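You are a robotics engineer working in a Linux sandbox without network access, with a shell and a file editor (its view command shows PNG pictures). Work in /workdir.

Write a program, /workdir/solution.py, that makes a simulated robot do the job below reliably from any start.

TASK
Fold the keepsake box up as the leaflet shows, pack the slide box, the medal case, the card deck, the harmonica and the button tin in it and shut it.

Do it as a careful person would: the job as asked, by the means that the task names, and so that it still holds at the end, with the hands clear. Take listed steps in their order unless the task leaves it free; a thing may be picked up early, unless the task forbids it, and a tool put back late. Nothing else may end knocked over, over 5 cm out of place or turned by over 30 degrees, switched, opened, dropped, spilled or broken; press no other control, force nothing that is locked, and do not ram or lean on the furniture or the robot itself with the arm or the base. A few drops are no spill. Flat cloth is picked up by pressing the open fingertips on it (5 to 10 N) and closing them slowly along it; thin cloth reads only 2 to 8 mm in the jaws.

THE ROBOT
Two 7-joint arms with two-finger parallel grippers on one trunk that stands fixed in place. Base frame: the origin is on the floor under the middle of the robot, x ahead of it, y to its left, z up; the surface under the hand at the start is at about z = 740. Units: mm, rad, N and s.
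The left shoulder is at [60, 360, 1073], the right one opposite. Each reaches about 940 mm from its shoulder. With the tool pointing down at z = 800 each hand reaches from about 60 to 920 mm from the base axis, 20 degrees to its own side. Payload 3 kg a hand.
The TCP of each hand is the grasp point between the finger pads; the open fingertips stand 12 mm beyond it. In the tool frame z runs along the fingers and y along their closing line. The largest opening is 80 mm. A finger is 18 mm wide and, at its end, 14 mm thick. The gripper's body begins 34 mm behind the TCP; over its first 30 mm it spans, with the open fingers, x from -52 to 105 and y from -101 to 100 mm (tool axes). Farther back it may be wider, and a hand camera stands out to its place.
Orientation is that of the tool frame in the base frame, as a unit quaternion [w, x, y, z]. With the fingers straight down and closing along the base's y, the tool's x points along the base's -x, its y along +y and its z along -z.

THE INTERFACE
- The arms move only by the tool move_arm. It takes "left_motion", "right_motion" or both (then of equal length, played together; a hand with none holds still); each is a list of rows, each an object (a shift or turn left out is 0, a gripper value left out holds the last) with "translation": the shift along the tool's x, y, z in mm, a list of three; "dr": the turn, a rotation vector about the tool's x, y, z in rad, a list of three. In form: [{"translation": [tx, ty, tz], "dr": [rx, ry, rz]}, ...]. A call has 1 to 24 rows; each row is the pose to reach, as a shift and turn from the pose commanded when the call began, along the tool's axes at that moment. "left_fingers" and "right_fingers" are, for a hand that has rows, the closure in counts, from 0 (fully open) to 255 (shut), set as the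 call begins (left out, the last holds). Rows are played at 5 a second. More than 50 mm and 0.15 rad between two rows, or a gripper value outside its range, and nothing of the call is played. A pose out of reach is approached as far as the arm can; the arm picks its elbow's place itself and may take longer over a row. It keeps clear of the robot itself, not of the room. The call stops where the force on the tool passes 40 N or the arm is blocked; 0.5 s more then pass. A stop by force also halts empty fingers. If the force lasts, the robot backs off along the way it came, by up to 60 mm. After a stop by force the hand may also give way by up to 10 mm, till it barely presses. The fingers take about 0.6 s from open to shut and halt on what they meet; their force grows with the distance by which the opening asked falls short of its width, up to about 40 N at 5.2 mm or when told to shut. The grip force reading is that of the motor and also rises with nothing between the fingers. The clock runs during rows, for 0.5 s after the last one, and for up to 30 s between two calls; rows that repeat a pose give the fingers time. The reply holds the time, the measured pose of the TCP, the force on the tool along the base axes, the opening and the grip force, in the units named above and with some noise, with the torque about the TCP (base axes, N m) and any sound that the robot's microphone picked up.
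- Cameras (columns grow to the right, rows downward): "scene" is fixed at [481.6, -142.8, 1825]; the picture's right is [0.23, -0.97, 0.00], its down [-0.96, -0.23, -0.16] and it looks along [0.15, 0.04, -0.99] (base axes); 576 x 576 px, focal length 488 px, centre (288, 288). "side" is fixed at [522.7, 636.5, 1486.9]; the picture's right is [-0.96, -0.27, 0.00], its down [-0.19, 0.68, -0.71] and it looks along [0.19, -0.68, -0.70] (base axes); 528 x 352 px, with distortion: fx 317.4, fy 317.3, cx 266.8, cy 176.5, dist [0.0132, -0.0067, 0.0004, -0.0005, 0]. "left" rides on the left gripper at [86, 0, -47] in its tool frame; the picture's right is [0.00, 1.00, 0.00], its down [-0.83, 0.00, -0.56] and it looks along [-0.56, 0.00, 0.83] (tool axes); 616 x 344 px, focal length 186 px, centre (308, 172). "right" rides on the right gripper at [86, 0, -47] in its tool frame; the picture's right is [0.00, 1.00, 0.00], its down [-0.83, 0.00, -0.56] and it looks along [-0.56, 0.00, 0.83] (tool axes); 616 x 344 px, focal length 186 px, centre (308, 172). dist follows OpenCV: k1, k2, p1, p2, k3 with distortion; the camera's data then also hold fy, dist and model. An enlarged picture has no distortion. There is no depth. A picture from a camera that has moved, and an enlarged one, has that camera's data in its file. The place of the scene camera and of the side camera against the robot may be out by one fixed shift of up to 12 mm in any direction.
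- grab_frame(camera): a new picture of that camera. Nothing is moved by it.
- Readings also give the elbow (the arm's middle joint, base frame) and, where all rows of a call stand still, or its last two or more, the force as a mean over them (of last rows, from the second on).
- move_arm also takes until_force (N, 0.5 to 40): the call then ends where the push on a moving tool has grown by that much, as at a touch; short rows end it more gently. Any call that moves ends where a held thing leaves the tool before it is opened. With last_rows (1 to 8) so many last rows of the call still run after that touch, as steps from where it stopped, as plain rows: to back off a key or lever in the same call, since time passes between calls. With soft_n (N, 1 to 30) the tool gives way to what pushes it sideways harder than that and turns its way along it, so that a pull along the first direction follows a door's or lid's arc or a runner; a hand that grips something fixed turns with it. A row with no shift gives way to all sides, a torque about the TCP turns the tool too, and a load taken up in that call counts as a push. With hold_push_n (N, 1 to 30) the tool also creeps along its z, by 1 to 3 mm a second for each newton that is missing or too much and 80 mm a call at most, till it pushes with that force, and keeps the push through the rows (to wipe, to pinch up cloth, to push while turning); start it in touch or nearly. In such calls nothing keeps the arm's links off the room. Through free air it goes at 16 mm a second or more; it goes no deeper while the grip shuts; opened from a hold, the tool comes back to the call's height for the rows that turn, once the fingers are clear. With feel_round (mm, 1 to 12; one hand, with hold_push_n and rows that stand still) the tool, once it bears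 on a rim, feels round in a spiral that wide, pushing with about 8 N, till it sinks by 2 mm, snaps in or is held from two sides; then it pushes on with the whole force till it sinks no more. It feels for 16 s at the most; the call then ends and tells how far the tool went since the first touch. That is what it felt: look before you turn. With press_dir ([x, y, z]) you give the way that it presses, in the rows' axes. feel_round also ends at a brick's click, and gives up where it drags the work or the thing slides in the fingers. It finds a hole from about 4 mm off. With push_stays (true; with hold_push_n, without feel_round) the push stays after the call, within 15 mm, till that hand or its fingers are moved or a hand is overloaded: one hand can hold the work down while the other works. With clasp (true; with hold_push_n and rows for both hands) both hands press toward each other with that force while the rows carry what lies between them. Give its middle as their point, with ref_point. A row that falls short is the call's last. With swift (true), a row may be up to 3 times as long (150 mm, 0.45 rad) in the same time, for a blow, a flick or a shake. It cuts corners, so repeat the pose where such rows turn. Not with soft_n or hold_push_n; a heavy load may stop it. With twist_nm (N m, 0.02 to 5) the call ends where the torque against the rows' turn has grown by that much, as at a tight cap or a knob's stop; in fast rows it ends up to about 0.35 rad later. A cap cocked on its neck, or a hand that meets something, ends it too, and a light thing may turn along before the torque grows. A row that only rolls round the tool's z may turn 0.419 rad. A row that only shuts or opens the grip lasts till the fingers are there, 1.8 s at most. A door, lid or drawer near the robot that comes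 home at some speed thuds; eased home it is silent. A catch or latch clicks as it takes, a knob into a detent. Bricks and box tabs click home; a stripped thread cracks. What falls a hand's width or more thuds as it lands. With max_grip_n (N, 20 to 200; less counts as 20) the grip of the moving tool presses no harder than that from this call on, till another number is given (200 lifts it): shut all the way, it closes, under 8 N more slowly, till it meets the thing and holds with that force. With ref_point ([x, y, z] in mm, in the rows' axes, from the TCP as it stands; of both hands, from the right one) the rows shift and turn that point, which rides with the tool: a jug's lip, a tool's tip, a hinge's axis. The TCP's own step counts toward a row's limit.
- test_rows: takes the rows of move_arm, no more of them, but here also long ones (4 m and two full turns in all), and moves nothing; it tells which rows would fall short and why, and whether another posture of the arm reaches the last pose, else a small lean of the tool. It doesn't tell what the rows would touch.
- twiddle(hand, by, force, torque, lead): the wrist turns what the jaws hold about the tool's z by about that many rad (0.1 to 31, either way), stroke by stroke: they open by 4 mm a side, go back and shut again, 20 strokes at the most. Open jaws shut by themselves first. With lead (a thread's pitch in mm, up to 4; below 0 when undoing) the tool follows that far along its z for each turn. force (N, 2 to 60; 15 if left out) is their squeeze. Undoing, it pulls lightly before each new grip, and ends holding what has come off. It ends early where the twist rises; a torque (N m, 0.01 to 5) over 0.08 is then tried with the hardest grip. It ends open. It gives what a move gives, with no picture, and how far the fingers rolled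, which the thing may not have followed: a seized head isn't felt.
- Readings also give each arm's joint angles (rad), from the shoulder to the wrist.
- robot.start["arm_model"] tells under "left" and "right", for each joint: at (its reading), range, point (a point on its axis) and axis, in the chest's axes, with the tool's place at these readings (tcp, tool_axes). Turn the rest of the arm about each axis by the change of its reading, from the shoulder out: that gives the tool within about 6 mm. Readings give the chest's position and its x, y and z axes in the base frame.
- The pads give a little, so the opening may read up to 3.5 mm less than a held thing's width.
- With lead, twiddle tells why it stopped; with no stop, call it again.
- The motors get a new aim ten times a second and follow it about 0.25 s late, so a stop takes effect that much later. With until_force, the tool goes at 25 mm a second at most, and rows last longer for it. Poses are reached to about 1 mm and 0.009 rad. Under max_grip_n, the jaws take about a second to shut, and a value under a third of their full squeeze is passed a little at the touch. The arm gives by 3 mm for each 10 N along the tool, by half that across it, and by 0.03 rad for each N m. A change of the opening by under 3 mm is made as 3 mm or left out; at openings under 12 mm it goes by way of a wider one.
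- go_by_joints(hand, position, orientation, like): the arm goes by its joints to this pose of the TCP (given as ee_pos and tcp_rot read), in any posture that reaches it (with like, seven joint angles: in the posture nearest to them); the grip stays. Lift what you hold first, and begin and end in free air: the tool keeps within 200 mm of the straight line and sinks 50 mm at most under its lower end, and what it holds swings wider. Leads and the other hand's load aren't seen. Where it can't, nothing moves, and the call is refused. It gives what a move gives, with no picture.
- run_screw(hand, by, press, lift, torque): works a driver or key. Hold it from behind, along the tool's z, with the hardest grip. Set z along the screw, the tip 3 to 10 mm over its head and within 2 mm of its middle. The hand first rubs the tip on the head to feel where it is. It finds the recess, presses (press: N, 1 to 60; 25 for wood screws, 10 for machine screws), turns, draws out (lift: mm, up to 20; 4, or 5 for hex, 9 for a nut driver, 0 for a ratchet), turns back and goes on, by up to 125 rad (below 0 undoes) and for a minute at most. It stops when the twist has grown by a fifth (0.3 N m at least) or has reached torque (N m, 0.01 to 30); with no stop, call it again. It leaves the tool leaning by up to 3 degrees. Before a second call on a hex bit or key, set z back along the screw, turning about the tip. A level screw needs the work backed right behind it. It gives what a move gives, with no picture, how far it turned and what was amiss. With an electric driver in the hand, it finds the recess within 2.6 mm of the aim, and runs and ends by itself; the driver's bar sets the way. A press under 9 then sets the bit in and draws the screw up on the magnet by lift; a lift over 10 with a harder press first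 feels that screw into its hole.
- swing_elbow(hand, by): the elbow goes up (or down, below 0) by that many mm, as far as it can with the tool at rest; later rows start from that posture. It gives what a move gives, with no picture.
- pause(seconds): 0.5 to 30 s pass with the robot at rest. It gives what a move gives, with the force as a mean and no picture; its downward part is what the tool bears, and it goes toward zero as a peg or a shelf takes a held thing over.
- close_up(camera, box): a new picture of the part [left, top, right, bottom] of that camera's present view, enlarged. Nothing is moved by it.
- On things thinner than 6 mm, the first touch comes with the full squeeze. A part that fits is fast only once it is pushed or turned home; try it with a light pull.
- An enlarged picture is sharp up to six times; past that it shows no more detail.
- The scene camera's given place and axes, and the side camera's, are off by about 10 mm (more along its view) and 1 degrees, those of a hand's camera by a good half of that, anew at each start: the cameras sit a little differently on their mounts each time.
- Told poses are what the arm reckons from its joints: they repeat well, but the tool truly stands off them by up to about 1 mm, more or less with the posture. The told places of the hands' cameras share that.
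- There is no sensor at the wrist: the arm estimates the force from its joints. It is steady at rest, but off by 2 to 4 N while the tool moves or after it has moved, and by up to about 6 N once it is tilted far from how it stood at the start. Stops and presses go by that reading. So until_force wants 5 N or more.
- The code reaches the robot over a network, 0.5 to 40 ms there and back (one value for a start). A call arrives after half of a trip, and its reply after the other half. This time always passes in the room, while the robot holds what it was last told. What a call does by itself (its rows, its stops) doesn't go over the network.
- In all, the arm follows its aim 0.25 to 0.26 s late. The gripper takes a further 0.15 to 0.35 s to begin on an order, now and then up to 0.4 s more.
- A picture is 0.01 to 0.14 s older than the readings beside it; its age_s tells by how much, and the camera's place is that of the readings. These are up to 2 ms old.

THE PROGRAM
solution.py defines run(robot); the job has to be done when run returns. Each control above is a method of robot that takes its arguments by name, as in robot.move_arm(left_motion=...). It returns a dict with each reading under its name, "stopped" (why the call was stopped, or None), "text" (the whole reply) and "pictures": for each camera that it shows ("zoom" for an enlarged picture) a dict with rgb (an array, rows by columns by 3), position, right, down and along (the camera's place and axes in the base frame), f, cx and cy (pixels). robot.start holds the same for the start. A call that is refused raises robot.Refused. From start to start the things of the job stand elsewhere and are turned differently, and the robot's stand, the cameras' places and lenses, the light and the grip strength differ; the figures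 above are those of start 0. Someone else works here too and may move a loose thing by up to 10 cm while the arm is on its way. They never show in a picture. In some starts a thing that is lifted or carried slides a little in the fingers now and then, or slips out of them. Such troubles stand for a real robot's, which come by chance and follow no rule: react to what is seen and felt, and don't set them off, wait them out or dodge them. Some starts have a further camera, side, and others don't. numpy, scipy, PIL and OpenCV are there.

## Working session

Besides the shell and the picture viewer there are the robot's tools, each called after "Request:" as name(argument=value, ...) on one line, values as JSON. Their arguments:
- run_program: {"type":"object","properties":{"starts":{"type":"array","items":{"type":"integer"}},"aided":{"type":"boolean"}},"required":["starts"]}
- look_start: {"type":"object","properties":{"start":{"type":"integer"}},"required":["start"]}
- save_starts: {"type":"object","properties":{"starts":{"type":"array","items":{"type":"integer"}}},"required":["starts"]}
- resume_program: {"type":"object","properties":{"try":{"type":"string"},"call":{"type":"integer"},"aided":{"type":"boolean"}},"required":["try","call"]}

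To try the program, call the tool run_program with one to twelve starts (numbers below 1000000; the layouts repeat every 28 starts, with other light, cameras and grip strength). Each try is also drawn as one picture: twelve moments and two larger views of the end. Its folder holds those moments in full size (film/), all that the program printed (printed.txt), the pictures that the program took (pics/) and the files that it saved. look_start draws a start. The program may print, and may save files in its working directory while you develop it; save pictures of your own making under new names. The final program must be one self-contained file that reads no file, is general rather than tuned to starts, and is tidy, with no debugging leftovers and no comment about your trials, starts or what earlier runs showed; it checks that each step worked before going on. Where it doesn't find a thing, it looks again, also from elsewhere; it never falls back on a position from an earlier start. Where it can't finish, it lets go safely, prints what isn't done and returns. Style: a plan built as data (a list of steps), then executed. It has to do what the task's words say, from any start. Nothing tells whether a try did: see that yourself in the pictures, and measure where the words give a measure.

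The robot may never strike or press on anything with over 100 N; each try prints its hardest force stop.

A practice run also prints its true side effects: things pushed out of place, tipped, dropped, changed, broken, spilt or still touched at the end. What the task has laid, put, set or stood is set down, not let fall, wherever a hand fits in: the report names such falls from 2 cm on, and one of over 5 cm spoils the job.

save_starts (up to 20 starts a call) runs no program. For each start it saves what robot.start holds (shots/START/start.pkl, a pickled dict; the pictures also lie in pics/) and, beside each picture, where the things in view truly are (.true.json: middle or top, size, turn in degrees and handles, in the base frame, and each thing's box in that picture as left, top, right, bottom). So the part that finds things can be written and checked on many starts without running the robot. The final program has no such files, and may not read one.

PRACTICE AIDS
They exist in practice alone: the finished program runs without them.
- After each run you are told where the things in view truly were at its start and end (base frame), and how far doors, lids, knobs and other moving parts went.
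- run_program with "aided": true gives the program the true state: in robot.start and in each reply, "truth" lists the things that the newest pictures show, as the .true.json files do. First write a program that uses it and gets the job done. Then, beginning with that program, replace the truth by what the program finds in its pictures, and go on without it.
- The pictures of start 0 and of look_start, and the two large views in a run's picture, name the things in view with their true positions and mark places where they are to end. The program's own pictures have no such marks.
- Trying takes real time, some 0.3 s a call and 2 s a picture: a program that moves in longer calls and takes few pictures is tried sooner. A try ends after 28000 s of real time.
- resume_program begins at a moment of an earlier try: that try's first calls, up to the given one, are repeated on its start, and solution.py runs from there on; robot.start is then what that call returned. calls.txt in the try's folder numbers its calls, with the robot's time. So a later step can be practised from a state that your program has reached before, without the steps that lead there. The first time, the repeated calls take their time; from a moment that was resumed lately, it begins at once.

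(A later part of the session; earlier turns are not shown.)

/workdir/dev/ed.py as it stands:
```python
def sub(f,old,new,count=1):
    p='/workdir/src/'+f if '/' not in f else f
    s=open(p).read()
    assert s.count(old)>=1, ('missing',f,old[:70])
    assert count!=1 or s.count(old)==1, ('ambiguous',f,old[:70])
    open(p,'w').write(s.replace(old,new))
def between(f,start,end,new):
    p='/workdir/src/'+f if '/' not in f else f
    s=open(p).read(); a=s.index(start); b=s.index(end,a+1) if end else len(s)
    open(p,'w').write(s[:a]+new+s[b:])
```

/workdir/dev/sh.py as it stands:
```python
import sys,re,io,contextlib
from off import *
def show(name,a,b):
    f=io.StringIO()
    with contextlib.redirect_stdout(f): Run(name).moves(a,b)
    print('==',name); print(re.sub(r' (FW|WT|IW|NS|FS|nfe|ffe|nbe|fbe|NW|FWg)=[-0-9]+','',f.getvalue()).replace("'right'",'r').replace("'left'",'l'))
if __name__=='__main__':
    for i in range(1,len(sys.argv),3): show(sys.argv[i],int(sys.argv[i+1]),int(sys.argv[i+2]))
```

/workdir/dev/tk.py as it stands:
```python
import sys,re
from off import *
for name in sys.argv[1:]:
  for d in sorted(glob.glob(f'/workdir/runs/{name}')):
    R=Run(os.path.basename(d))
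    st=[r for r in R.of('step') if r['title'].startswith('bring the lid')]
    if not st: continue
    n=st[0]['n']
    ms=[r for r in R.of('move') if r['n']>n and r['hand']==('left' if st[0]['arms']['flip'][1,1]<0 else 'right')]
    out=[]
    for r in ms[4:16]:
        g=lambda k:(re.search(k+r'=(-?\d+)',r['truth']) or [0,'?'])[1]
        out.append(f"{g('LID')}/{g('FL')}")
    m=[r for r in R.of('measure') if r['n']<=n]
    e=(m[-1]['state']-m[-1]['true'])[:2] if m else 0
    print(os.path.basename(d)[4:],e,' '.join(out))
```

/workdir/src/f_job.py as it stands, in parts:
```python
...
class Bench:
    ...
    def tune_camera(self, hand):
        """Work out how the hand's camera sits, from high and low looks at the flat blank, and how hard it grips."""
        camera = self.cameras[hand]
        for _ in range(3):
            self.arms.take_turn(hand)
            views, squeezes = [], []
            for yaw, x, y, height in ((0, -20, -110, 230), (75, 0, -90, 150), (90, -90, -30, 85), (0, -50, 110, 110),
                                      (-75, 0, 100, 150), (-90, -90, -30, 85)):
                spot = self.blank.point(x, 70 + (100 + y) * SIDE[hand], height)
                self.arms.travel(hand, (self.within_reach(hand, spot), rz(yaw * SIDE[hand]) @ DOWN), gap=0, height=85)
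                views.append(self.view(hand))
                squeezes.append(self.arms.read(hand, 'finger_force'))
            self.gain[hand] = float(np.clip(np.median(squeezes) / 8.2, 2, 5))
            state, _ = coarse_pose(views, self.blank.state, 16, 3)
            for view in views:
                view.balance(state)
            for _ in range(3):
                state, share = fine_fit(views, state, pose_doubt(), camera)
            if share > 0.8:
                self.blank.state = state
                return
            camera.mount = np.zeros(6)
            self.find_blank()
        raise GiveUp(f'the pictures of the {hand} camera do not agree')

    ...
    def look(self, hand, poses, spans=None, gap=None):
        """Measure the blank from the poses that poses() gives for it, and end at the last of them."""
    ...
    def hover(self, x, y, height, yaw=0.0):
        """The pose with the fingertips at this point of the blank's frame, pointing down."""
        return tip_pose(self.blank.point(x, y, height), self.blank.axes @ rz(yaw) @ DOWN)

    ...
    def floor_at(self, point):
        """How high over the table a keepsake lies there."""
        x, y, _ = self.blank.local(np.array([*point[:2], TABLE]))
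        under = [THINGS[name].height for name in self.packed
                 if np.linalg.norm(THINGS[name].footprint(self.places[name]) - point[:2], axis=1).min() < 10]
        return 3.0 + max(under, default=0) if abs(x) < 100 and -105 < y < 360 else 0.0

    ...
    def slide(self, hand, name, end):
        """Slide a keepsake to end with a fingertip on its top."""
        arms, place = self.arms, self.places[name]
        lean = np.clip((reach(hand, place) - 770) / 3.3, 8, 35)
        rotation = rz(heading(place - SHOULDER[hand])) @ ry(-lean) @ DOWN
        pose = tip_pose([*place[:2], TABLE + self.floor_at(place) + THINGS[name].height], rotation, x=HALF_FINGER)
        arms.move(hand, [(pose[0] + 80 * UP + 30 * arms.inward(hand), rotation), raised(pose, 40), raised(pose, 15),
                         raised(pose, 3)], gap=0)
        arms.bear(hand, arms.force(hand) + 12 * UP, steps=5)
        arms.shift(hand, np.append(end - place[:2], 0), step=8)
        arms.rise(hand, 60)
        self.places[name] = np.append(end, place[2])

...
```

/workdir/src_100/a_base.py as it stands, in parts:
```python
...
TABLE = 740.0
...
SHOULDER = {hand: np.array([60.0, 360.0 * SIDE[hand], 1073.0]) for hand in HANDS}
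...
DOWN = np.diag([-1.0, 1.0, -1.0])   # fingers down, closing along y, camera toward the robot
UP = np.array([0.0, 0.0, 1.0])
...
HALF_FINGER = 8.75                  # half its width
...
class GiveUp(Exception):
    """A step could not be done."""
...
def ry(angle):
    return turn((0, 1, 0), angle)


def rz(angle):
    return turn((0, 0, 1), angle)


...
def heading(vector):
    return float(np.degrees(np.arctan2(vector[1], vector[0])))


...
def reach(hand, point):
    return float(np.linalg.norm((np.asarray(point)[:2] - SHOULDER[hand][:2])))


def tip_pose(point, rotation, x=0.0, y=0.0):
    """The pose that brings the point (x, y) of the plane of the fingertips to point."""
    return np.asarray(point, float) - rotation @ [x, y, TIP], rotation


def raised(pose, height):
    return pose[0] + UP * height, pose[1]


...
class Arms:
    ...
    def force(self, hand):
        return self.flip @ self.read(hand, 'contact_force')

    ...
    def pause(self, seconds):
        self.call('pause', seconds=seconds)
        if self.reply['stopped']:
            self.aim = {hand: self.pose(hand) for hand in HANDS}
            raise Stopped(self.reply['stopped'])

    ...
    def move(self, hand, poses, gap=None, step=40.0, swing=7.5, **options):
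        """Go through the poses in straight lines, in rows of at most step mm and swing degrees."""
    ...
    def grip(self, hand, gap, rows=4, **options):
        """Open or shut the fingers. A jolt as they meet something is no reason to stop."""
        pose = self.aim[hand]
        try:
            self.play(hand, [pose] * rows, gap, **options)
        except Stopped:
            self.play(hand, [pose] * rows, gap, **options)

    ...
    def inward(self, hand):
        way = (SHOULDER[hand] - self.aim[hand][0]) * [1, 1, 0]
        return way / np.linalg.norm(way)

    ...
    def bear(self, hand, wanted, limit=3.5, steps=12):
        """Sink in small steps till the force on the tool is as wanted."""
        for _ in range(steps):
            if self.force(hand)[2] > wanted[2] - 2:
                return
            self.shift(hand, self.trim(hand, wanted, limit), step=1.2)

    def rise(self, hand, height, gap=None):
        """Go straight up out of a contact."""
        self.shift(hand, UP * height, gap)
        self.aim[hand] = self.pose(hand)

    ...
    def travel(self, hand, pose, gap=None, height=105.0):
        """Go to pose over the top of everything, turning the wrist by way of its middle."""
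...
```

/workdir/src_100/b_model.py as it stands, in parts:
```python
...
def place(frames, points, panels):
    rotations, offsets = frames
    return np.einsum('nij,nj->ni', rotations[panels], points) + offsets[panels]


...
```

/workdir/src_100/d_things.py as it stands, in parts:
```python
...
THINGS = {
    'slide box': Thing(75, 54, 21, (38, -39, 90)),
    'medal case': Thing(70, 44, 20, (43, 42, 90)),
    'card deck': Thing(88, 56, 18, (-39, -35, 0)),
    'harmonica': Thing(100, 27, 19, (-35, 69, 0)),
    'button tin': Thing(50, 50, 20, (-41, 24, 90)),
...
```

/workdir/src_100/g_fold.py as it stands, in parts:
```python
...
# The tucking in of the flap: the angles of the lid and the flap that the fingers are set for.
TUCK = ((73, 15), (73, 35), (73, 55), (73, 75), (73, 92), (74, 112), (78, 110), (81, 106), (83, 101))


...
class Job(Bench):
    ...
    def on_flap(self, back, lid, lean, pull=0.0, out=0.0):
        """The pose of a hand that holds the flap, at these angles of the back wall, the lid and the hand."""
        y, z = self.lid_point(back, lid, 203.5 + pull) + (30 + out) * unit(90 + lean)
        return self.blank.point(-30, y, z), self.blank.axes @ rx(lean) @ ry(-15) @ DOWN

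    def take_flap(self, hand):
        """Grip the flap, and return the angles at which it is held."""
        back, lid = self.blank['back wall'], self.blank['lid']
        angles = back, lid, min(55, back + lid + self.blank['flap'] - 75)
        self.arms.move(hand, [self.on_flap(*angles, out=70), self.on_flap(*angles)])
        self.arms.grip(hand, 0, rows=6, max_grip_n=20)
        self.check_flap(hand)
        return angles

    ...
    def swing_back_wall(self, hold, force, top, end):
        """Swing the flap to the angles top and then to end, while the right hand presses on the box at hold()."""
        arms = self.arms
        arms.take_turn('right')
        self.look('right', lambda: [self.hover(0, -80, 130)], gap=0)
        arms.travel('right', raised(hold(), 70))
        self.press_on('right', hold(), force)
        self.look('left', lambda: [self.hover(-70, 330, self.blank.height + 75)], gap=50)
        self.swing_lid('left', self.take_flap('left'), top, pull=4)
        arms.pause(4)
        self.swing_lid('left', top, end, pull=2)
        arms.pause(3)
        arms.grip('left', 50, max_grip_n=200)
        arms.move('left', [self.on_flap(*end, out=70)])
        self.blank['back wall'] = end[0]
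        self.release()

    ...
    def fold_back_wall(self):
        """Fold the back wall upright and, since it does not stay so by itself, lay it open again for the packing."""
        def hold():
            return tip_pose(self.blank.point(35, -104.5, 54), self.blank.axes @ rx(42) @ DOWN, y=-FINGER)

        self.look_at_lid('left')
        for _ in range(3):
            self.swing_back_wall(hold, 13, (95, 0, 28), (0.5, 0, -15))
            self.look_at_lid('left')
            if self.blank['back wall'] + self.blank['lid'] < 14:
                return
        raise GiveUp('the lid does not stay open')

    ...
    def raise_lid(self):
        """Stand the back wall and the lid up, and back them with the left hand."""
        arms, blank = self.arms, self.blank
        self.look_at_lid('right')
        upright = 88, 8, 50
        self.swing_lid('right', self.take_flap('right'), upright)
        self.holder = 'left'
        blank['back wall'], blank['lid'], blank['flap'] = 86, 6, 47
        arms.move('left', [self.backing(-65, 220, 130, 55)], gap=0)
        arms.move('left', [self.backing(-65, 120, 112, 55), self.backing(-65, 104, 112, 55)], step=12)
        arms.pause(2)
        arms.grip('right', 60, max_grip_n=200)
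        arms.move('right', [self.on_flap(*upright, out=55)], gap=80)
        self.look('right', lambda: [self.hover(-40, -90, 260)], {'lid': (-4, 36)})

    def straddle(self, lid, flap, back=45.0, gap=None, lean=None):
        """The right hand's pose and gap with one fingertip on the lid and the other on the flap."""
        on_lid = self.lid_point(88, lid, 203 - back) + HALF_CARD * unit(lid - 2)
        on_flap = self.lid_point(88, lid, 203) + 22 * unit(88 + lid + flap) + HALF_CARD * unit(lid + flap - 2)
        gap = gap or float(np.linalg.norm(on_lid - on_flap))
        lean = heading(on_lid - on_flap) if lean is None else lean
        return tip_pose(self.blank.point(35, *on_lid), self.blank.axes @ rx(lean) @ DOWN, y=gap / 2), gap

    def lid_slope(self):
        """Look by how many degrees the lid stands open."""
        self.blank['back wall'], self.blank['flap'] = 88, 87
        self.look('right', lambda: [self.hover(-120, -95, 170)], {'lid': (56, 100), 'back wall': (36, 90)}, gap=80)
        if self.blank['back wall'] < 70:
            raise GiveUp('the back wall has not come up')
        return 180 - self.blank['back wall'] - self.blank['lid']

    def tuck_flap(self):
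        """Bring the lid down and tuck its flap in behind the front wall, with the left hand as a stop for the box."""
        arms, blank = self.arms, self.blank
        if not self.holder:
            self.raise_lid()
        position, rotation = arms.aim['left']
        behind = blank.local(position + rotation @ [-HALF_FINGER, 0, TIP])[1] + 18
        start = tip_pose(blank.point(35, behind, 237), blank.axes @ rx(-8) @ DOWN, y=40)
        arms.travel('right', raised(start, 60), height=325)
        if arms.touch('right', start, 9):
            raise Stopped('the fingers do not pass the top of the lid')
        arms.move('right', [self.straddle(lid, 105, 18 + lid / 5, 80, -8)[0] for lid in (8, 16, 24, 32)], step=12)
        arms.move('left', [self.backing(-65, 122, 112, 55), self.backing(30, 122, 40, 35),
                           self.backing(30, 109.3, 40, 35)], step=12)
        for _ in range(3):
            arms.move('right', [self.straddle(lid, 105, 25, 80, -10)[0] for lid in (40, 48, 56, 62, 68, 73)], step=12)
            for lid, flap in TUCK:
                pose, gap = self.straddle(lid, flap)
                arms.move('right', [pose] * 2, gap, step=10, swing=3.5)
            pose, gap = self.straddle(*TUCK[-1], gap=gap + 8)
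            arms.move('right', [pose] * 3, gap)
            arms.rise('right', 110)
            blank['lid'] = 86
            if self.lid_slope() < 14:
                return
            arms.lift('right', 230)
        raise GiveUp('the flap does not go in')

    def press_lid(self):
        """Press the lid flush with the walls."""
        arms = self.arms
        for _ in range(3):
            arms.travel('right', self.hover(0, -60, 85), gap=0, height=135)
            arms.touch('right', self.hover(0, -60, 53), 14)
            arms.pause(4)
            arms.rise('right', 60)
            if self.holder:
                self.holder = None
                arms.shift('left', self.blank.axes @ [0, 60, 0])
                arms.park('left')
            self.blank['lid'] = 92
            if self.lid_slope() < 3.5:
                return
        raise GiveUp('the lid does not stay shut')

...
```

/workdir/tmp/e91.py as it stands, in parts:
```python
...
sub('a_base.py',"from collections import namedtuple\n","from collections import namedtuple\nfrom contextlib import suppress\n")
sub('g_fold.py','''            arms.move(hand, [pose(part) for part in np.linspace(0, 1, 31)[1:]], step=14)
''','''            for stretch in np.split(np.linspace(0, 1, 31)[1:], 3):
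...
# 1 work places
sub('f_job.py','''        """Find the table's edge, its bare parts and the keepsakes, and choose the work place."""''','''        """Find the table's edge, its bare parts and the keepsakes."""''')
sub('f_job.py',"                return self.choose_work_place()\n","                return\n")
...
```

```bash
cd /workdir/dev; python3 - <<'E'
from ed import *
sub('g_fold.py',"""TUCK = ((73, 15), (73, 35), (73, 55), (73, 75), (73, 92), (74, 112), (78, 110), (81, 106), (83, 101))
""","""FOLD_FLAP = ((73, 25), (73, 45), (73, 62), (73, 78), (73, 94))
SINK_FLAP = ((74, 113), (78, 113), (81, 108), (83, 101))
""")
sub('g_fold.py',"""        angles = back, lid, min(55, back + lid + self.blank['flap'] - 75)
        self.arms.move(hand, [self.on_flap(*angles, out=70), self.on_flap(*angles)])
""","""        angles = back, lid, np.clip(back + lid + self.blank['flap'] - 75, -12, 55)
        self.arms.move(hand, [self.on_flap(*angles, out=70), self.on_flap(*angles)], gap=60)
""")
sub('g_fold.py',"""        arms.grip('left', 50, max_grip_n=200)
        arms.move('left', [self.on_flap(*end, out=70)])
""","""        arms.grip('left', 64, max_grip_n=200)
        arms.move('left', [self.on_flap(*end, out=70)])
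""")
sub('g_fold.py',"(95, 0, 28), (0.5, 0, -15))","(95, 0, 28), (0.5, 0, 12))")
sub('g_fold.py',"""        upright = 88, 8, 50
""","""        if blank['lid'] > 30:
            raise GiveUp('the lid has sprung open')
        upright = 88, 8, 66
""")
sub('g_fold.py',"blank['back wall'], blank['lid'], blank['flap'] = 86, 6, 47","blank['back wall'], blank['lid'], blank['flap'] = 86, 6, 58")
between('g_fold.py',"    def lid_slope(self):","    def tuck_flap(self):",'''    def lid_slope(self):
        """Look by how many degrees the lid stands open."""
        self.blank['back wall'], self.blank['flap'] = 88, 87
        self.look('right', lambda: [self.hover(-40, -90, 260), self.hover(-130, -110, 180)],
                  {'lid': (36, 100), 'back wall': (36, 90), 'flap': (36, 92)}, gap=80)
        if self.blank['back wall'] < 70:
            raise GiveUp('the back wall has not come up')
        return 180 - self.blank['back wall'] - self.blank['lid']

    def pinch_lid(self, angles, more=0):
        """Take the right hand's fingertips through these angles of the lid and the flap."""
        for lid, flap in angles:
            pose, gap = self.straddle(lid, flap + more)
            self.arms.move('right', [pose] * 2, gap, step=10, swing=3.5)

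''')
between('g_fold.py',"""        for _ in range(3):
            arms.move('right', [self.straddle(lid, 105, 25, 80, -10)[0]""","    def press_lid(self):",'''        descent = [(lid, 105, 25, 80, -10) for lid in (40, 48, 56, 62, 68, 73)]
        for _ in range(3):
            arms.move('right', [self.straddle(*angles)[0] for angles in descent], step=12)
            free = arms.force('right')[2]
            self.pinch_lid(FOLD_FLAP)
            for more in (0, 12, 24):
                self.pinch_lid(SINK_FLAP, more)
                if arms.force('right')[2] < free + 9:       # else the flap's edge stands on the front wall
                    break
            pose, gap = self.straddle(*SINK_FLAP[-1], gap=56)
            arms.move('right', [pose] * 3, gap)
            arms.rise('right', 190)
            blank['lid'] = 86
            if self.lid_slope() < 14:
                return
            arms.travel('right', self.straddle(*descent[0])[0], height=270)
        raise GiveUp('the flap does not go in')

''')
between('f_job.py',"        lean = np.clip((reach(hand, place) - 770)","        arms.rise(hand, 60)\n        self.places[name] = np.append(end",'''        facing, top = rz(heading(place - SHOULDER[hand])), TABLE + self.floor_at(place) + THINGS[name].height

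        def pose(spot):
            lean = np.clip((reach(hand, spot) - 770) / 3.3, 8, 35)
            return tip_pose([*spot, top], facing @ ry(-lean) @ DOWN, x=HALF_FINGER)

        start = pose(place[:2])
        arms.move(hand, [(start[0] + 80 * UP + 30 * arms.inward(hand), start[1]), raised(start, 40), raised(start, 15),
                         raised(start, 3)], gap=0)
        arms.bear(hand, arms.force(hand) + 12 * UP, steps=5)
        sunk = arms.aim[hand][0] - start[0]
        arms.move(hand, [(p + sunk, r) for p, r in map(pose, np.linspace(place[:2], end, 6)[1:])], step=8, swing=2.5)
''')
E
sed -n '/def slide/,/def holds/p' ../src/f_job.py; cd ..; cat dev/mock.py | head -60; python3 dev/mk.py resume=097_start3:19 "from=crease the back wall"
```

```text
    def slide(self, hand, name, end):
        """Slide a keepsake to end with a fingertip on its top."""
        arms, place = self.arms, self.places[name]
        facing, top = rz(heading(place - SHOULDER[hand])), TABLE + self.floor_at(place) + THINGS[name].height

        def pose(spot):
            lean = np.clip((reach(hand, spot) - 770) / 3.3, 8, 35)
            return tip_pose([*spot, top], facing @ ry(-lean) @ DOWN, x=HALF_FINGER)

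        start = pose(place[:2])
        arms.move(hand, [(start[0] + 80 * UP + 30 * arms.inward(hand), start[1]), raised(start, 40), raised(start, 15),
                         raised(start, 3)], gap=0)
        arms.bear(hand, arms.force(hand) + 12 * UP, steps=5)
        sunk = arms.aim[hand][0] - start[0]
        arms.move(hand, [(p + sunk, r) for p, r in map(pose, np.linspace(place[:2], end, 6)[1:])], step=8, swing=2.5)
        arms.rise(hand, 60)
        self.places[name] = np.append(end, place[2])

    def holds(self, hand, name):
"""dry run: python3 dev/mock.py START EDGE -> catches crashes, reach limits and arm-arm nearness"""
import sys; sys.path.insert(0,'/workdir/dev')
import kin,json,pickle,glob,numpy as np
G={}
exec(''.join(open(f).read() for f in sorted(glob.glob('/workdir/src/[a-z]_*.py'))),G); globals().update({k:v for k,v in G.items() if not k.startswith('__')})
def dry(start,edge):
    tr={t['name']:t for t in json.load(open(f'/workdir/shots/{start}/pics/000_scene.true.json'))['things']}
    S=pickle.load(open(f'/workdir/shots/{start}/start.pkl','rb'))
    W={'step':'','worst':{}}
    def note(kind,val,info):
        k=(W['step'],kind)
        if k not in W['worst'] or val>W['worst'][k][0]: W['worst'][k]=(val,info)
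    class Robot:
        class Refused(Exception): pass
        def __init__(s):
            s.start=S; s.r={k:v for k,v in S.items() if k not in('pictures','arm_model')}; s.q={h:np.array(S[h+'_joint angles']) for h in HANDS}; s.n=0; s.t=0
        def swing_elbow(s,hand,by): return dict(s.r)
        def pause(s,seconds): s.t+=seconds; return dict(s.r)
        def go_by_joints(s,hand,position,orientation,like):
            s.q[hand]=np.array(like); s.r[hand+'_ee_pos']=np.array(position); s.r[hand+'_tcp_rot']=orientation; s.r[hand+'_joint angles']=s.q[hand]; s.t+=3; return dict(s.r)
        def move_arm(s,**k):
            h='left' if 'left_motion' in k else 'right'; rows=k[h+'_motion']; assert 1<=len(rows)<=24
            w,x,y,z=s.r[h+'_tcp_rot']; R=Rotation.from_quat([x,y,z,w]).as_matrix(); p=np.array(s.r[h+'_ee_pos']); last=(p,R)
            s.t+=len(rows)*.2+.5
            for row in rows:
                P=p+R@row['translation']; Q=R@Rotation.from_rotvec(row['dr']).as_matrix()
                if np.linalg.norm(P-last[0])>50 or Rotation.from_matrix(last[1].T@Q).magnitude()>.15: note('LONG ROW',1,(np.linalg.norm(P-last[0]),Rotation.from_matrix(last[1].T@Q).magnitude()))
                if np.linalg.norm(P-last[0])>2 or abs(last[1]-Q).max()>.02:
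                    s.q[h],e,m=kin.ARM[h].ik(P,Q,s.q[h],it=16)
                    if e>3: s.q[h],e,m=kin.ARM[h].ik(P,Q,s.q[h],it=60)
                    if e>3: note('reach '+h,e,P.round().tolist())
                    c=kin.clearance(s.q['left'],s.q['right'])[0]
                    if c<60: note('near',-c,P.round().tolist())
                last=P,Q
            s.r[h+'_joint angles']=s.q[h]; s.r[h+'_ee_pos']=P; x,y,z,w=Rotation.from_matrix(Q).as_quat(); s.r[h+'_tcp_rot']=[w,x,y,z]
            if h+'_fingers' in k: s.r[h+'_finger_gap']=W.get('width',0) if k.get('max_grip_n')==20 else 80*(1-k[h+'_fingers']/255)
            s.r['heard']='click, click' if W['step'].startswith('roll') else ''
            return dict(s.r)
    robot=Robot(); job=Job(robot); b=tr['keepsake box']; m=abs(b['yaw'])>90
    job.view=lambda hand:None
    job.measure=lambda views,spans=None:True
    job.sight=lambda *a,**k:True
    job.gain={h:3 for h in HANDS}; job.edge=edge
    job.blank.state[:3]=b['centre'][0],b['centre'][1],b['yaw']
    if m: job.arms.mirror(); job.blank.state[1:3]=-b['centre'][1],wrap(180-b['yaw'])
    job.places={n:np.array([*tr[n]['centre'][:2],tr[n]['yaw']])*([1,-1,-1] if m else 1) for n in THINGS}
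    job.bare=(GRID[...,0]>edge)&(GRID[...,0]<960)&(abs(GRID[...,1])<620)&~((GRID[...,0]>edge+370)&(abs(GRID[...,1])<200))
    G['search_blank']=lambda views,state:(state,1); G['coarse_pose']=lambda v,s,*a:(s,1); G['fine_fit']=lambda v,s,*a:(s,1)
    class V:
        def balance(s,st): pass
    job.view=lambda hand:V()
    job.is_centred=lambda h,n:True
    def wrapm(cls,name,pre=None,post=None):
        f=ORIG.setdefault((cls,name),getattr(cls,name))
        def g(self,*a,**k):
            if pre: pre(self,*a,**k)
            r=f(self,*a,**k)
            if post: post(self,*a,**k)
            return r
        setattr(cls,name,g)
resume 097_start3 call 1085 pack the medal case
```

```bash
cd /workdir; sed -i 's/self.hover(-130, -110, 180)/self.hover(-140, -110, 195)/' src/g_fold.py; python3 dev/mock.py 1:545 2>&1 | tail -12; python3 dev/mk.py resume=097_start3:19 "from=crease the back wall"
```

```text
   take medal case left [760. 401. 126.]
1 edge 545.0 time 1329
   ('fold the back wall up and open it again', 'near') -56 [625.0, 40.0, 1026.0]
   ('bring the lid down and tuck its flap in', 'near') -47 [692.0, -121.0, 999.0]
resume 097_start3 call 1085 pack the medal case
```

Request:
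resume_program(try="097_start3", call=1085, aided=true)

```text
start 3: the program ran to its end; ended at 1865 s after 315 calls; force stops 0; side effects: none; picture: runs/101_start3/film.png
truly, at the start (base frame, mm): keepsake box middle [671.0, 14.0, 741.0], turned -13.0 degrees; slide box middle [556.0, 502.0, 750.0], turned 146.0 degrees; keepsake box inside top [671.0, 16.0, 743.0], turned -13.0 degrees; medal case middle [727.0, 562.0, 750.0], turned -13.0 degrees; card deck middle [598.0, -293.0, 749.0], turned -10.0 degrees; harmonica middle [734.0, -314.0, 749.0], turned 112.0 degrees; button tin middle [853.0, -152.0, 750.0], turned -177.0 degrees; keepsake box left front ear middle [518.0, -87.0, 741.0], turned to -0.0 degrees (shut 90.0, open 0.0); keepsake box inner wall middle [629.0, -171.0, 741.0], turned to 0.0 degrees (shut 90.0, open 0.0); keepsake box wall top middle [635.0, -143.0, 741.0], turned to -0.0 degrees (shut 90.0, open 0.0); keepsake box front wall middle [642.0, -115.0, 741.0], turned to -0.0 degrees (shut 90.0, open 0.0); keepsake box left lid wing middle [615.0, 296.0, 741.0], turned to 0.0 degrees (shut 90.0, open 0.0); keepsake box left side middle [547.0, 42.0, 741.0], turned to 0.0 degrees (shut 90.0, open 0.0); keepsake box lid middle [728.0, 267.0, 741.0], turned to 0.0 degrees (shut 90.0, open 0.0); keepsake box left back ear middle [576.0, 171.0, 741.0], turned to 0.0 degrees (shut 90.0, open 0.0); keepsake box lid flap middle [755.0, 387.0, 741.0], turned to 0.0 degrees (shut 90.0, open 0.0)
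truly, at the end (base frame, mm): keepsake box middle [619.0, -210.0, 741.0], turned -1.0 degrees; slide box middle [658.0, -249.0, 753.0], turned 89.0 degrees; medal case middle [664.0, -165.0, 753.0], turned -91.0 degrees; card deck middle [580.0, -243.0, 752.0], turned -2.0 degrees; harmonica middle [588.0, -140.0, 752.0], turned 178.0 degrees; button tin middle [581.0, -184.0, 753.0], turned -88.0 degrees; keepsake box left side middle [518.0, -208.0, 767.0], turned to 90.1 degrees (shut 90.0, open 0.0); keepsake box left lid wing middle [524.0, -204.0, 771.0], turned to 94.4 degrees (shut 90.0, open 0.0); keepsake box wall top middle [617.0, -313.0, 793.0], turned to 89.9 degrees (shut 90.0, open 0.0); keepsake box front wall middle [617.0, -316.0, 767.0], turned to 89.4 degrees (shut 90.0, open 0.0); keepsake box inner wall middle [618.0, -309.0, 767.0], turned to 89.3 degrees (shut 90.0, open 0.0); keepsake box lid flap middle [618.0, -305.0, 769.0], turned to 86.7 degrees (shut 90.0, open 0.0); keepsake box lid middle [619.0, -202.0, 791.0], turned to 93.1 degrees (shut 90.0, open 0.0); keepsake box right front ear middle [690.0, -314.0, 767.0], turned to 89.6 degrees (shut 90.0, open 0.0); keepsake box left back ear middle [548.0, -105.0, 767.0], turned to 89.5 degrees (shut 90.0, open 0.0)
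truly, parts that move: keepsake box left front ear turns from 90 (shut) to 0 (open) degrees: -0 at the start, -0 to 89.6 on the way, 89.6 at the end; keepsake box inner wall turns from 90 (shut) to 0 (open) degrees: 0 at the start, 0 to 89.8 on the way, 89.3 at the end; keepsake box wall top turns from 90 (shut) to 0 (open) degrees: -0 at the start, -0 to 90.7 on the way, 89.9 at the end; keepsake box front wall turns from 90 (shut) to 0 (open) degrees: -0 at the start, -0 to 89.5 on the way, 89.4 at the end; keepsake box left lid wing turns from 90 (shut) to 0 (open) degrees: 0 at the start, 0 to 94.9 on the way, 94.4 at the end; keepsake box left side turns from 90 (shut) to 0 (open) degrees: 0 at the start, 0 to 91.5 on the way, 90.1 at the end; keepsake box lid turns from 90 (shut) to 0 (open) degrees: 0 at the start, -2.1 to 93.1 on the way, 93.1 at the end; keepsake box left back ear turns from 90 (shut) to 0 (open) degrees: 0 at the start, 0 to 90 on the way, 89.5 at the end
DONE call 1400 t 1865 real 722
```

```bash
cd /workdir/dev; cat > lg.sh <<'E'
#!/bin/bash
# lg.sh RUN FROMSTEP [TOSTEP]
awk "/STEP $2 /{p=1} /STEP ${3:-99} /{p=0} p" /workdir/runs/$1/log.txt | grep -v "held thing left" | grep -v "changed by as much" | sed -E 's/ (FW|WT|IW|NS|FS|nfe|ffe|nbe|fbe|NW|FWg)=[-0-9\/na]+//g; s/nan//g' | cut -c1-150
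E
chmod +x lg.sh; ./lg.sh 101_start3 20 21 | tail -1;  ./lg.sh 101_start3 27; python3 tk.py '101_start*'; n=$(grep "STEP 28" ../runs/101_start3/log.txt | sed 's/#//;s/ .*//'); python3 sh.py 101_start3 $((n-9)) $((n-2))
```

```text
#1184 1570s   measure ok [1.0] 0.1s at 649 -33 -0.8 err 1.0 -2.3 0.2 | BW=3/3 LID=-1/-2 FL=54/57
#1339 1767s STEP 27 raise the back wall and the lid (real 544)
#1342 1770s   measure ok [0.98, 0.64] 0.2s at 620 -208 -0.4 err 0.1 -2.4 -0.4 | BW=5/3 LID=-4/-2 FL=53/
#1353 1790s   elbow right [249.0, -489.1, 1306.0] -> [195.8, -374.0, 1369.0]
#1353 1790s   extra {'right hand out of reach, approached as far as the arm can': 'row 1'}
#1363 1808s   measure ok [0.89] 0.1s at 619 -211 -0.6 err 0.3 -3.9 0.4 | BW=85/89 LID=8/6 FL=58/58
#1363 1808s STEP 28 bring the lid down and tuck its flap in (real 646)
#1386 1840s   measure ok [0.94, 0.94, 0.79] 0.4s at 620 -212 -1.1 err 0.9 -3.0 -0.1 | BW=84/87 LID=88/85 FL=95/91
#1386 1840s STEP 29 press the lid shut (real 701)
#1399 1860s   measure ok [0.94, 0.81] 0.3s at 620 -212 -1.0 err 1.0 -2.1 -0.0 | BW=84/ LID=95/93 FL=88/87
#1399 1860s STEP 30 take the hands clear (real 718)
#1400 1865s DONE T 619 -210 -1 LID=93 FL=87
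start3 [ 0.3 -3.9] 71/58 71/57 71/57 71/57 72/66 74/78 76/92 80/94 83/91 84/91 85/91 85/91
== 101_start3
#1354 r rows3 [ 590.5 -110.   270.7] F [-0.4  1.5 -1.4] g2.9 gf20 {} T 619 -206 -1 BW=80 LID=8 FL=59 
#1355 r rows3 [ 589.5 -148.3  266.9] F [-2.1  2.9 -1.8] g2.9 gf20 {} T 619 -206 -1 BW=88 LID=9 FL=59 
#1356 l rows14 [560.5  27.6 129. ] F [-0.5  0.9 -2.1] g0.0 gf25 {l: 0.0} T 619 -207 -1 BW=88 LID=8 FL=59 
#1357 l rows11 [560.6 -87.7 111.1] F [-0.3 -0.6 -2.4] g0.0 gf25 {} T 619 -207 -1 BW=89 LID=8 FL=59 
#1359 r rows4 [ 590.3 -149.   266.5] F [-1.9  1.4  1.4] g59.5 gf0 {'max_grip_n': 200, r: 59.9} T 619 -207 -1 BW=89 LID=7 FL=58 
#1360 r rows2 [ 589.4 -199.2  289. ] F [-2.2  1.2 -1.5] g79.6 gf0 {r: 80.0} T 619 -207 -1 BW=89 LID=6 FL=58 
#1361 r rows9 [ 578.5 -298.2  270.8] F [-1.   1.4  0.9] g79.6 gf0 {} T 619 -207 -1 BW=89 LID=6 FL=58 
```

```bash
cd /workdir/dev; python3 sh.py 101_start3 1366 1381; n=$(grep "STEP 2. bring" ../runs/097_start3/log.txt | sed 's/#//;s/ .*//'); python3 sh.py 097_start3 $((n+4)) $((n+16))
```

```text
== 101_start3
#1366 r rows12 [ 654.9 -125.6  254.1] F [-0.5  3.2  1. ] g79.6 gf0 {'until_force': 9} T 619 -207 -1 BW=89 LID=6 FL=58 
#1367 r rows12 [ 653.6 -229.6  225.1] F [-1.2  3.3  2.4] g79.7 gf0 {} T 619 -207 -1 BW=90 LID=30 FL=58 
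#1368 l rows14 [655.4 -85.5  43.7] F [-1.1  1.9 -1.7] g0.0 gf25 {} T 619 -207 -1 BW=90 LID=30 FL=58 
#1369 r rows14 [ 652.8 -309.4  131.1] F [-0.1  1.7  1.1] g79.6 gf0 {} T 619 -207 -1 BW=90 LID=71 FL=58 
#1370 r rows4 [ 653.2 -283.2  123.6] F [-1.   2.2  1.7] g66.5 gf0 {r: 66.2} T 619 -207 -1 BW=90 LID=71 FL=57 
#1371 r rows3 [ 653.3 -283.3  120. ] F [-2.   0.3  0.8] g63.6 gf0 {r: 63.7} T 619 -207 -1 BW=90 LID=71 FL=57 
#1372 r rows3 [ 653.5 -283.3  117.3] F [-0.8  2.2  2.1] g60.5 gf0 {r: 60.2} T 619 -207 -1 BW=90 LID=71 FL=57 
#1373 r rows3 [ 653.6 -282.   115.5] F [0.7 0.7 0.8] g55.6 gf0 {r: 55.8} T 619 -207 -1 BW=90 LID=72 FL=66 
#1374 r rows3 [ 653.4 -280.1  114.2] F [-0.7 -1.   3.3] g51.0 gf1 {r: 50.8} T 619 -207 -1 BW=88 LID=74 FL=78 
#1375 r rows3 [ 653.9 -278.5  110.3] F [-1.6 -2.1  2.6] g44.5 gf2 {r: 43.9} T 620 -207 -1 BW=86 LID=76 FL=92 
#1376 r rows3 [ 653.6 -281.9   98. ] F [-0.7 -1.1  0.2] g44.5 gf2 {r: 43.9} T 620 -208 -1 BW=86 LID=80 FL=94 
#1377 r rows2 [ 653.4 -285.2   88.7] F [ 0.9 -2.1  2. ] g44.5 gf2 {r: 45.8} T 619 -208 -1 BW=87 LID=83 FL=91 
#1378 r rows2 [ 653.  -286.5   82. ] F [-3.   2.8  3.2] g48.5 gf0 {r: 48.3} T 619 -209 -1 BW=87 LID=84 FL=91 
#1379 r rows3 [ 653.2 -290.2   81. ] F [-0.9  3.7 -0.8] g55.6 gf0 {r: 55.8} T 619 -209 -1 BW=87 LID=85 FL=91 
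#1380 r rows5 [ 652.7 -289.5  270.5] F [-3.   2.8 -0.1] g55.6 gf0 {} T 619 -209 -1 BW=87 LID=85 FL=91 
#1381 r rows3 [ 578.6 -300.3  271.4] F [-0.5  0.6  0.5] g79.6 gf0 {r: 80.0} T 619 -209 -1 BW=87 LID=85 FL=91 

== 097_start3
#1303 r rows13 [ 653.6 -239.   225.4] F [0.2 5.7 1. ] g79.7 gf1 {} T 618 -215 0 BW=90 LID=31 FL=45 
#1304 l rows14 [647.9 -98.3  46.1] F [-0.8  1.4 -2.3] g0.0 gf26 {} T 618 -220 0 BW=90 LID=29 FL=45 
#1305 r rows14 [ 653.4 -318.1  130.3] F [-2.7  4.2  1. ] g79.6 gf0 {} T 618 -220 0 BW=90 LID=70 FL=45 
#1306 r rows4 [ 653.8 -290.8  124.8] F [-1.   2.3  0.3] g66.6 gf0 {r: 66.8} T 618 -220 0 BW=90 LID=70 FL=45 
#1307 r rows3 [ 653.4 -292.5  121.4] F [-1.8  1.9  2.5] g66.6 gf0 {r: 65.3} T 618 -220 0 BW=90 LID=70 FL=45 
#1308 r rows3 [ 653.7 -291.9  118.3] F [-2.5  0.2 -1.4] g61.7 gf0 {r: 61.8} T 618 -220 0 BW=90 LID=71 FL=56 
#1309 r rows3 [ 653.8 -291.   115.5] F [ 0.  -0.1  0. ] g57.0 gf1 {r: 56.8} T 618 -220 0 BW=89 LID=73 FL=70 
#1310 r rows3 [ 653.6 -289.9  114.3] F [ 0.1 -0.6  1.4] g52.4 gf2 {r: 51.5} T 618 -220 0 BW=88 LID=74 FL=84 
#1311 r rows3 [ 653.7 -289.   110.4] F [-2.7 -4.6  0.9] g45.1 gf2 {r: 44.2} T 618 -220 0 BW=86 LID=76 FL=100 
#1312 r rows3 [ 654.2 -292.3   98.1] F [-1.9 -1.9  2.2] g45.1 gf2 {r: 44.9} T 618 -220 0 BW=87 LID=79 FL=102 
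#1313 r rows2 [ 653.5 -295.4   88.3] F [-2.5 -1.3  3.3] g44.9 gf2 {r: 46.4} T 618 -221 0 BW=87 LID=83 FL=98 
#1314 r rows2 [ 653.5 -296.9   81.9] F [-1.5 -1.2  1.5] g48.5 gf2 {r: 48.3} T 618 -221 0 BW=87 LID=85 FL=91 
#1315 r rows3 [ 653.  -299.4   80.6] F [-0.5  1.   0.7] g56.4 gf0 {r: 56.2} T 618 -222 -1 BW=87 LID=85 FL=91 
```

```bash
cd /workdir/dev; python3 - <<'E'
from ed import *
sub('g_fold.py',"((74, 113), (78, 113), (81, 108), (83, 101))","((74, 117), (78, 117), (81, 110), (83, 101))")
sub('g_fold.py',"""        arms.pause(2)
        arms.grip('right', 60, max_grip_n=200)
""","""        arms.pause(2)
        arms.aim['left'] = arms.pose('left')
        arms.grip('right', 60, max_grip_n=200)
""")
E
cd ..; python3 dev/mk.py
```

```text
(no output)
```

Request:
run_program(starts=[57,60,66,68,67,69,84,86,87,89,91,93], aided=true)

```text
start 57: the program ran to its end; ended at 1709 s after 1289 calls; force stops 0; side effects: none; picture: runs/102_start57/film.png
truly, at the start (base frame, mm): keepsake box middle [689.0, -36.0, 741.0], turned 12.0 degrees; slide box middle [917.0, 278.0, 750.0], turned 58.0 degrees; keepsake box inside top [689.0, -34.0, 743.0], turned 12.0 degrees; medal case middle [760.0, 401.0, 750.0], turned 126.0 degrees; card deck middle [915.0, -325.0, 749.0], turned -56.0 degrees; harmonica middle [703.0, -341.0, 749.0], turned 74.0 degrees; button tin middle [820.0, -409.0, 750.0], turned 87.0 degrees; keepsake box left lid wing middle [520.0, 196.0, 741.0], turned to 0.0 degrees (shut 90.0, open 0.0); keepsake box left back ear middle [538.0, 66.0, 741.0], turned to 0.0 degrees (shut 90.0, open 0.0); keepsake box lid middle [635.0, 217.0, 741.0], turned to 0.0 degrees (shut 90.0, open 0.0); keepsake box back wall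 middle [662.0, 93.0, 741.0], turned to -0.0 degrees (shut 90.0, open 0.0); keepsake box lid flap middle [610.0, 337.0, 741.0], turned to 0.0 degrees (shut 90.0, open 0.0); keepsake box left side middle [565.0, -63.0, 741.0], turned to 0.0 degrees (shut 90.0, open 0.0); keepsake box right lid wing middle [749.0, 245.0, 741.0], turned to 0.0 degrees (shut 90.0, open 0.0); keepsake box right back ear middle [786.0, 119.0, 741.0], turned to 0.0 degrees (shut 90.0, open 0.0)
truly, at the end (base frame, mm): keepsake box middle [658.0, -210.0, 741.0], turned 0.0 degrees; slide box middle [699.0, -242.0, 753.0], turned -89.0 degrees; keepsake box inside top [658.0, -208.0, 743.0], turned 0.0 degrees; medal case middle [702.0, -168.0, 753.0], turned 91.0 degrees; card deck middle [620.0, -243.0, 752.0], turned 0.0 degrees; harmonica middle [622.0, -140.0, 752.0], turned 0.0 degrees; button tin middle [617.0, -184.0, 753.0], turned 177.0 degrees; keepsake box left front ear middle [586.0, -314.0, 767.0], turned to 89.6 degrees (shut 90.0, open 0.0); keepsake box left side middle [556.0, -210.0, 767.0], turned to 89.3 degrees (shut 90.0, open 0.0); keepsake box left lid wing middle [562.0, -207.0, 772.0], turned to 93.8 degrees (shut 90.0, open 0.0); keepsake box wall top middle [658.0, -314.0, 793.0], turned to 89.7 degrees (shut 90.0, open 0.0); keepsake box front wall middle [658.0, -317.0, 767.0], turned to 89.4 degrees (shut 90.0, open 0.0); keepsake box lid flap middle [658.0, -305.0, 770.0], turned to 86.9 degrees (shut 90.0, open 0.0); keepsake box inner wall middle [658.0, -310.0, 767.0], turned to 89.5 degrees (shut 90.0, open 0.0); keepsake box lid middle [658.0, -203.0, 792.0], turned to 92.8 degrees (shut 90.0, open 0.0); keepsake box left back ear middle [584.0,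 -107.0, 767.0], turned to 89.5 degrees (shut 90.0, open 0.0)
truly, parts that move: keepsake box left lid wing turns from 90 (shut) to 0 (open) degrees: 0 at the start, 0 to 161.1 on the way, 93.8 at the end; keepsake box left back ear turns from 90 (shut) to 0 (open) degrees: 0 at the start, -76.2 to 150.2 on the way, 89.5 at the end; keepsake box lid turns from 90 (shut) to 0 (open) degrees: 0 at the start, -2.2 to 92.8 on the way, 92.8 at the end; keepsake box back wall turns from 90 (shut) to 0 (open) degrees: -0 at the start, -0.2 to 90.5 on the way, 87.6 at the end; keepsake box lid flap turns from 90 (shut) to 0 (open) degrees: 0 at the start, 0 to 107 on the way, 86.9 at the end; keepsake box left side turns from 90 (shut) to 0 (open) degrees: 0 at the start, 0 to 161.5 on the way, 89.3 at the end; keepsake box right lid wing turns from 90 (shut) to 0 (open) degrees: 0 at the start, 0 to 164.2 on the way, 95.9 at the end; keepsake box right back ear turns from 90 (shut) to 0 (open) degrees: 0 at the start, -78.1 to 149.8 on the way, 89.5 at the end
DONE call 1289 t 1709 real 2674

start 60: the program ran to its end; ended at 1803 s after 1351 calls; force stops 3, the hardest at 46 N; side effects: none; picture: runs/102_start60/film.png
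truly, at the start (base frame, mm): keepsake box middle [668.0, -31.0, 741.0], turned 21.0 degrees; slide box middle [533.0, 497.0, 750.0], turned -84.0 degrees; keepsake box inside top [667.0, -30.0, 743.0], turned 21.0 degrees; medal case middle [787.0, 420.0, 750.0], turned 131.0 degrees; card deck middle [508.0, -417.0, 749.0], turned -95.0 degrees; harmonica middle [592.0, -393.0, 749.0], turned -106.0 degrees; button tin middle [616.0, -288.0, 750.0], turned -158.0 degrees; keepsake box lid middle [576.0, 211.0, 741.0], turned to 0.0 degrees (shut 90.0, open 0.0); keepsake box left lid wing middle [465.0, 173.0, 741.0], turned to 0.0 degrees (shut 90.0, open 0.0); keepsake box right lid wing middle [684.0, 256.0, 741.0], turned to 0.0 degrees (shut 90.0, open 0.0); keepsake box lid flap middle [532.0, 325.0, 741.0], turned to 0.0 degrees (shut 90.0, open 0.0); keepsake box back wall middle [621.0, 92.0, 741.0], turned to -0.0 degrees (shut 90.0, open 0.0); keepsake box left front ear middle [596.0, -200.0, 741.0], turned to -0.0 degrees (shut 90.0, open 0.0); keepsake box left back ear middle [502.0, 47.0, 741.0], turned to 0.0 degrees (shut 90.0, open 0.0); keepsake box right back ear middle [740.0, 137.0, 741.0], turned to 0.0 degrees (shut 90.0, open 0.0); keepsake box wall top middle [725.0, -182.0, 741.0], turned to -0.0 degrees (shut 90.0, open 0.0)
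truly, at the end (base frame, mm): keepsake box middle [621.0, -214.0, 741.0], turned 0.0 degrees; slide box middle [660.0, -253.0, 753.0], turned -90.0 degrees; keepsake box inside top [621.0, -213.0, 743.0], turned 0.0 degrees; medal case middle [665.0, -171.0, 753.0], turned 90.0 degrees; card deck middle [582.0, -249.0, 752.0], turned 179.0 degrees; harmonica middle [587.0, -144.0, 752.0], turned 179.0 degrees; button tin middle [580.0, -188.0, 753.0], turned -98.0 degrees; keepsake box left front ear middle [548.0, -317.0, 767.0], turned to 89.6 degrees (shut 90.0, open 0.0); keepsake box left side middle [520.0, -214.0, 767.0], turned to 90.2 degrees (shut 90.0, open 0.0); keepsake box left lid wing middle [525.0, -210.0, 771.0], turned to 92.8 degrees (shut 90.0, open 0.0); keepsake box wall top middle [620.0, -318.0, 792.0], turned to 90.6 degrees (shut 90.0, open 0.0); keepsake box front wall middle [620.0, -321.0, 767.0], turned to 89.4 degrees (shut 90.0, open 0.0); keepsake box inner wall middle [620.0, -314.0, 767.0], turned to 88.6 degrees (shut 90.0, open 0.0); keepsake box lid flap middle [620.0, -310.0, 769.0], turned to 86.8 degrees (shut 90.0, open 0.0); keepsake box lid middle [621.0, -207.0, 792.0], turned to 93.0 degrees (shut 90.0, open 0.0); keepsake box right front ear middle [692.0, -318.0, 767.0], turned to 89.6 degrees (shut 90.0, open 0.0)
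truly, parts that move: keepsake box lid turns from 90 (shut) to 0 (open) degrees: 0 at the start, -2.4 to 93 on the way, 93 at the end; keepsake box left lid wing turns from 90 (shut) to 0 (open) degrees: 0 at the start, 0 to 159.2 on the way, 92.8 at the end; keepsake box right lid wing turns from 90 (shut) to 0 (open) degrees: 0 at the start, 0 to 163.9 on the way, 95.6 at the end; keepsake box lid flap turns from 90 (shut) to 0 (open) degrees: 0 at the start, 0 to 102.6 on the way, 86.8 at the end; keepsake box back wall turns from 90 (shut) to 0 (open) degrees: -0 at the start, -0.2 to 90.5 on the way, 87.6 at the end; keepsake box left front ear turns from 90 (shut) to 0 (open) degrees: -0 at the start, -76.7 to 145.5 on the way, 89.6 at the end; keepsake box left back ear turns from 90 (shut) to 0 (open) degrees: 0 at the start, -77.1 to 153.6 on the way, 89.5 at the end; keepsake box right back ear turns from 90 (shut) to 0 (open) degrees: 0 at the start, -77.3 to 149.1 on the way, 89.5 at the end
DONE call 1351 t 1803 real 2895

start 66: the program ran to its end; ended at 2011 s after 1438 calls; force stops 1, the hardest at 40 N; side effects: none; picture: runs/102_start66/film.png
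truly, at the start (base frame, mm): keepsake box middle [622.0, -43.0, 741.0], turned -4.0 degrees; slide box middle [656.0, 464.0, 750.0], turned 52.0 degrees; keepsake box inside top [622.0, -42.0, 743.0], turned -4.0 degrees; medal case middle [811.0, 419.0, 750.0], turned -10.0 degrees; card deck middle [537.0, -503.0, 749.0], turned -175.0 degrees; harmonica middle [652.0, -360.0, 749.0], turned 114.0 degrees; button tin middle [883.0, -291.0, 750.0], turned -138.0 degrees; keepsake box inner wall middle [607.0, -232.0, 741.0], turned to 0.0 degrees (shut 90.0, open 0.0); keepsake box wall top middle [610.0, -204.0, 741.0], turned to -0.0 degrees (shut 90.0, open 0.0); keepsake box front wall middle [612.0, -175.0, 741.0], turned to -0.0 degrees (shut 90.0, open 0.0); keepsake box left front ear middle [485.0, -166.0, 741.0], turned to -0.0 degrees (shut 90.0, open 0.0); keepsake box left lid wing middle [524.0, 227.0, 741.0], turned to 0.0 degrees (shut 90.0, open 0.0); keepsake box right front ear middle [738.0, -185.0, 741.0], turned to -0.0 degrees (shut 90.0, open 0.0); keepsake box lid middle [641.0, 215.0, 741.0], turned to 0.0 degrees (shut 90.0, open 0.0); keepsake box left back ear middle [505.0, 97.0, 741.0], turned to 0.0 degrees (shut 90.0, open 0.0); keepsake box back wall middle [632.0, 88.0, 741.0], turned to -0.0 degrees (shut 90.0, open 0.0)
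truly, at the end (base frame, mm): keepsake box middle [620.0, -209.0, 741.0], turned -1.0 degrees; slide box middle [657.0, -246.0, 753.0], turned -91.0 degrees; keepsake box inside top [620.0, -207.0, 743.0], turned -1.0 degrees; medal case middle [663.0, -167.0, 753.0], turned -91.0 degrees; card deck middle [582.0, -242.0, 752.0], turned 180.0 degrees; harmonica middle [590.0, -138.0, 752.0], turned 179.0 degrees; button tin middle [580.0, -182.0, 753.0], turned -47.0 degrees; keepsake box left front ear middle [547.0, -311.0, 767.0], turned to 89.6 degrees (shut 90.0, open 0.0); keepsake box left side middle [519.0, -208.0, 767.0], turned to 89.3 degrees (shut 90.0, open 0.0); keepsake box left lid wing middle [525.0, -204.0, 771.0], turned to 94.2 degrees (shut 90.0, open 0.0); keepsake box wall top middle [619.0, -312.0, 793.0], turned to 89.8 degrees (shut 90.0, open 0.0); keepsake box front wall middle [619.0, -316.0, 767.0], turned to 89.4 degrees (shut 90.0, open 0.0); keepsake box inner wall middle [619.0, -308.0, 767.0], turned to 89.4 degrees (shut 90.0, open 0.0); keepsake box lid flap middle [619.0, -304.0, 769.0], turned to 86.7 degrees (shut 90.0, open 0.0); keepsake box lid middle [620.0, -202.0, 791.0], turned to 93.0 degrees (shut 90.0, open 0.0); keepsake box right front ear middle [691.0, -313.0, 767.0], turned to 89.6 degrees (shut 90.0, open 0.0)
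truly, parts that move: keepsake box inner wall turns from 90 (shut) to 0 (open) degrees: 0 at the start, -6 to 105.2 on the way, 89.4 at the end; keepsake box wall top turns from 90 (shut) to 0 (open) degrees: -0 at the start, -0.2 to 105.4 on the way, 89.8 at the end; keepsake box front wall turns from 90 (shut) to 0 (open) degrees: -0 at the start, -0.1 to 90.5 on the way, 89.4 at the end; keepsake box left front ear turns from 90 (shut) to 0 (open) degrees: -0 at the start, -77.2 to 144.7 on the way, 89.6 at the end; keepsake box left lid wing turns from 90 (shut) to 0 (open) degrees: 0 at the start, 0 to 161.5 on the way, 94.2 at the end; keepsake box right front ear turns from 90 (shut) to 0 (open) degrees: -0 at the start, -77.7 to 144.9 on the way, 89.6 at the end; keepsake box lid turns from 90 (shut) to 0 (open) degrees: 0 at the start, -2.6 to 93 on the way, 93 at the end; keepsake box left back ear turns from 90 (shut) to 0 (open) degrees: 0 at the start, -77.7 to 150.5 on the way, 89.5 at the end
DONE call 1438 t 2011 real 3181

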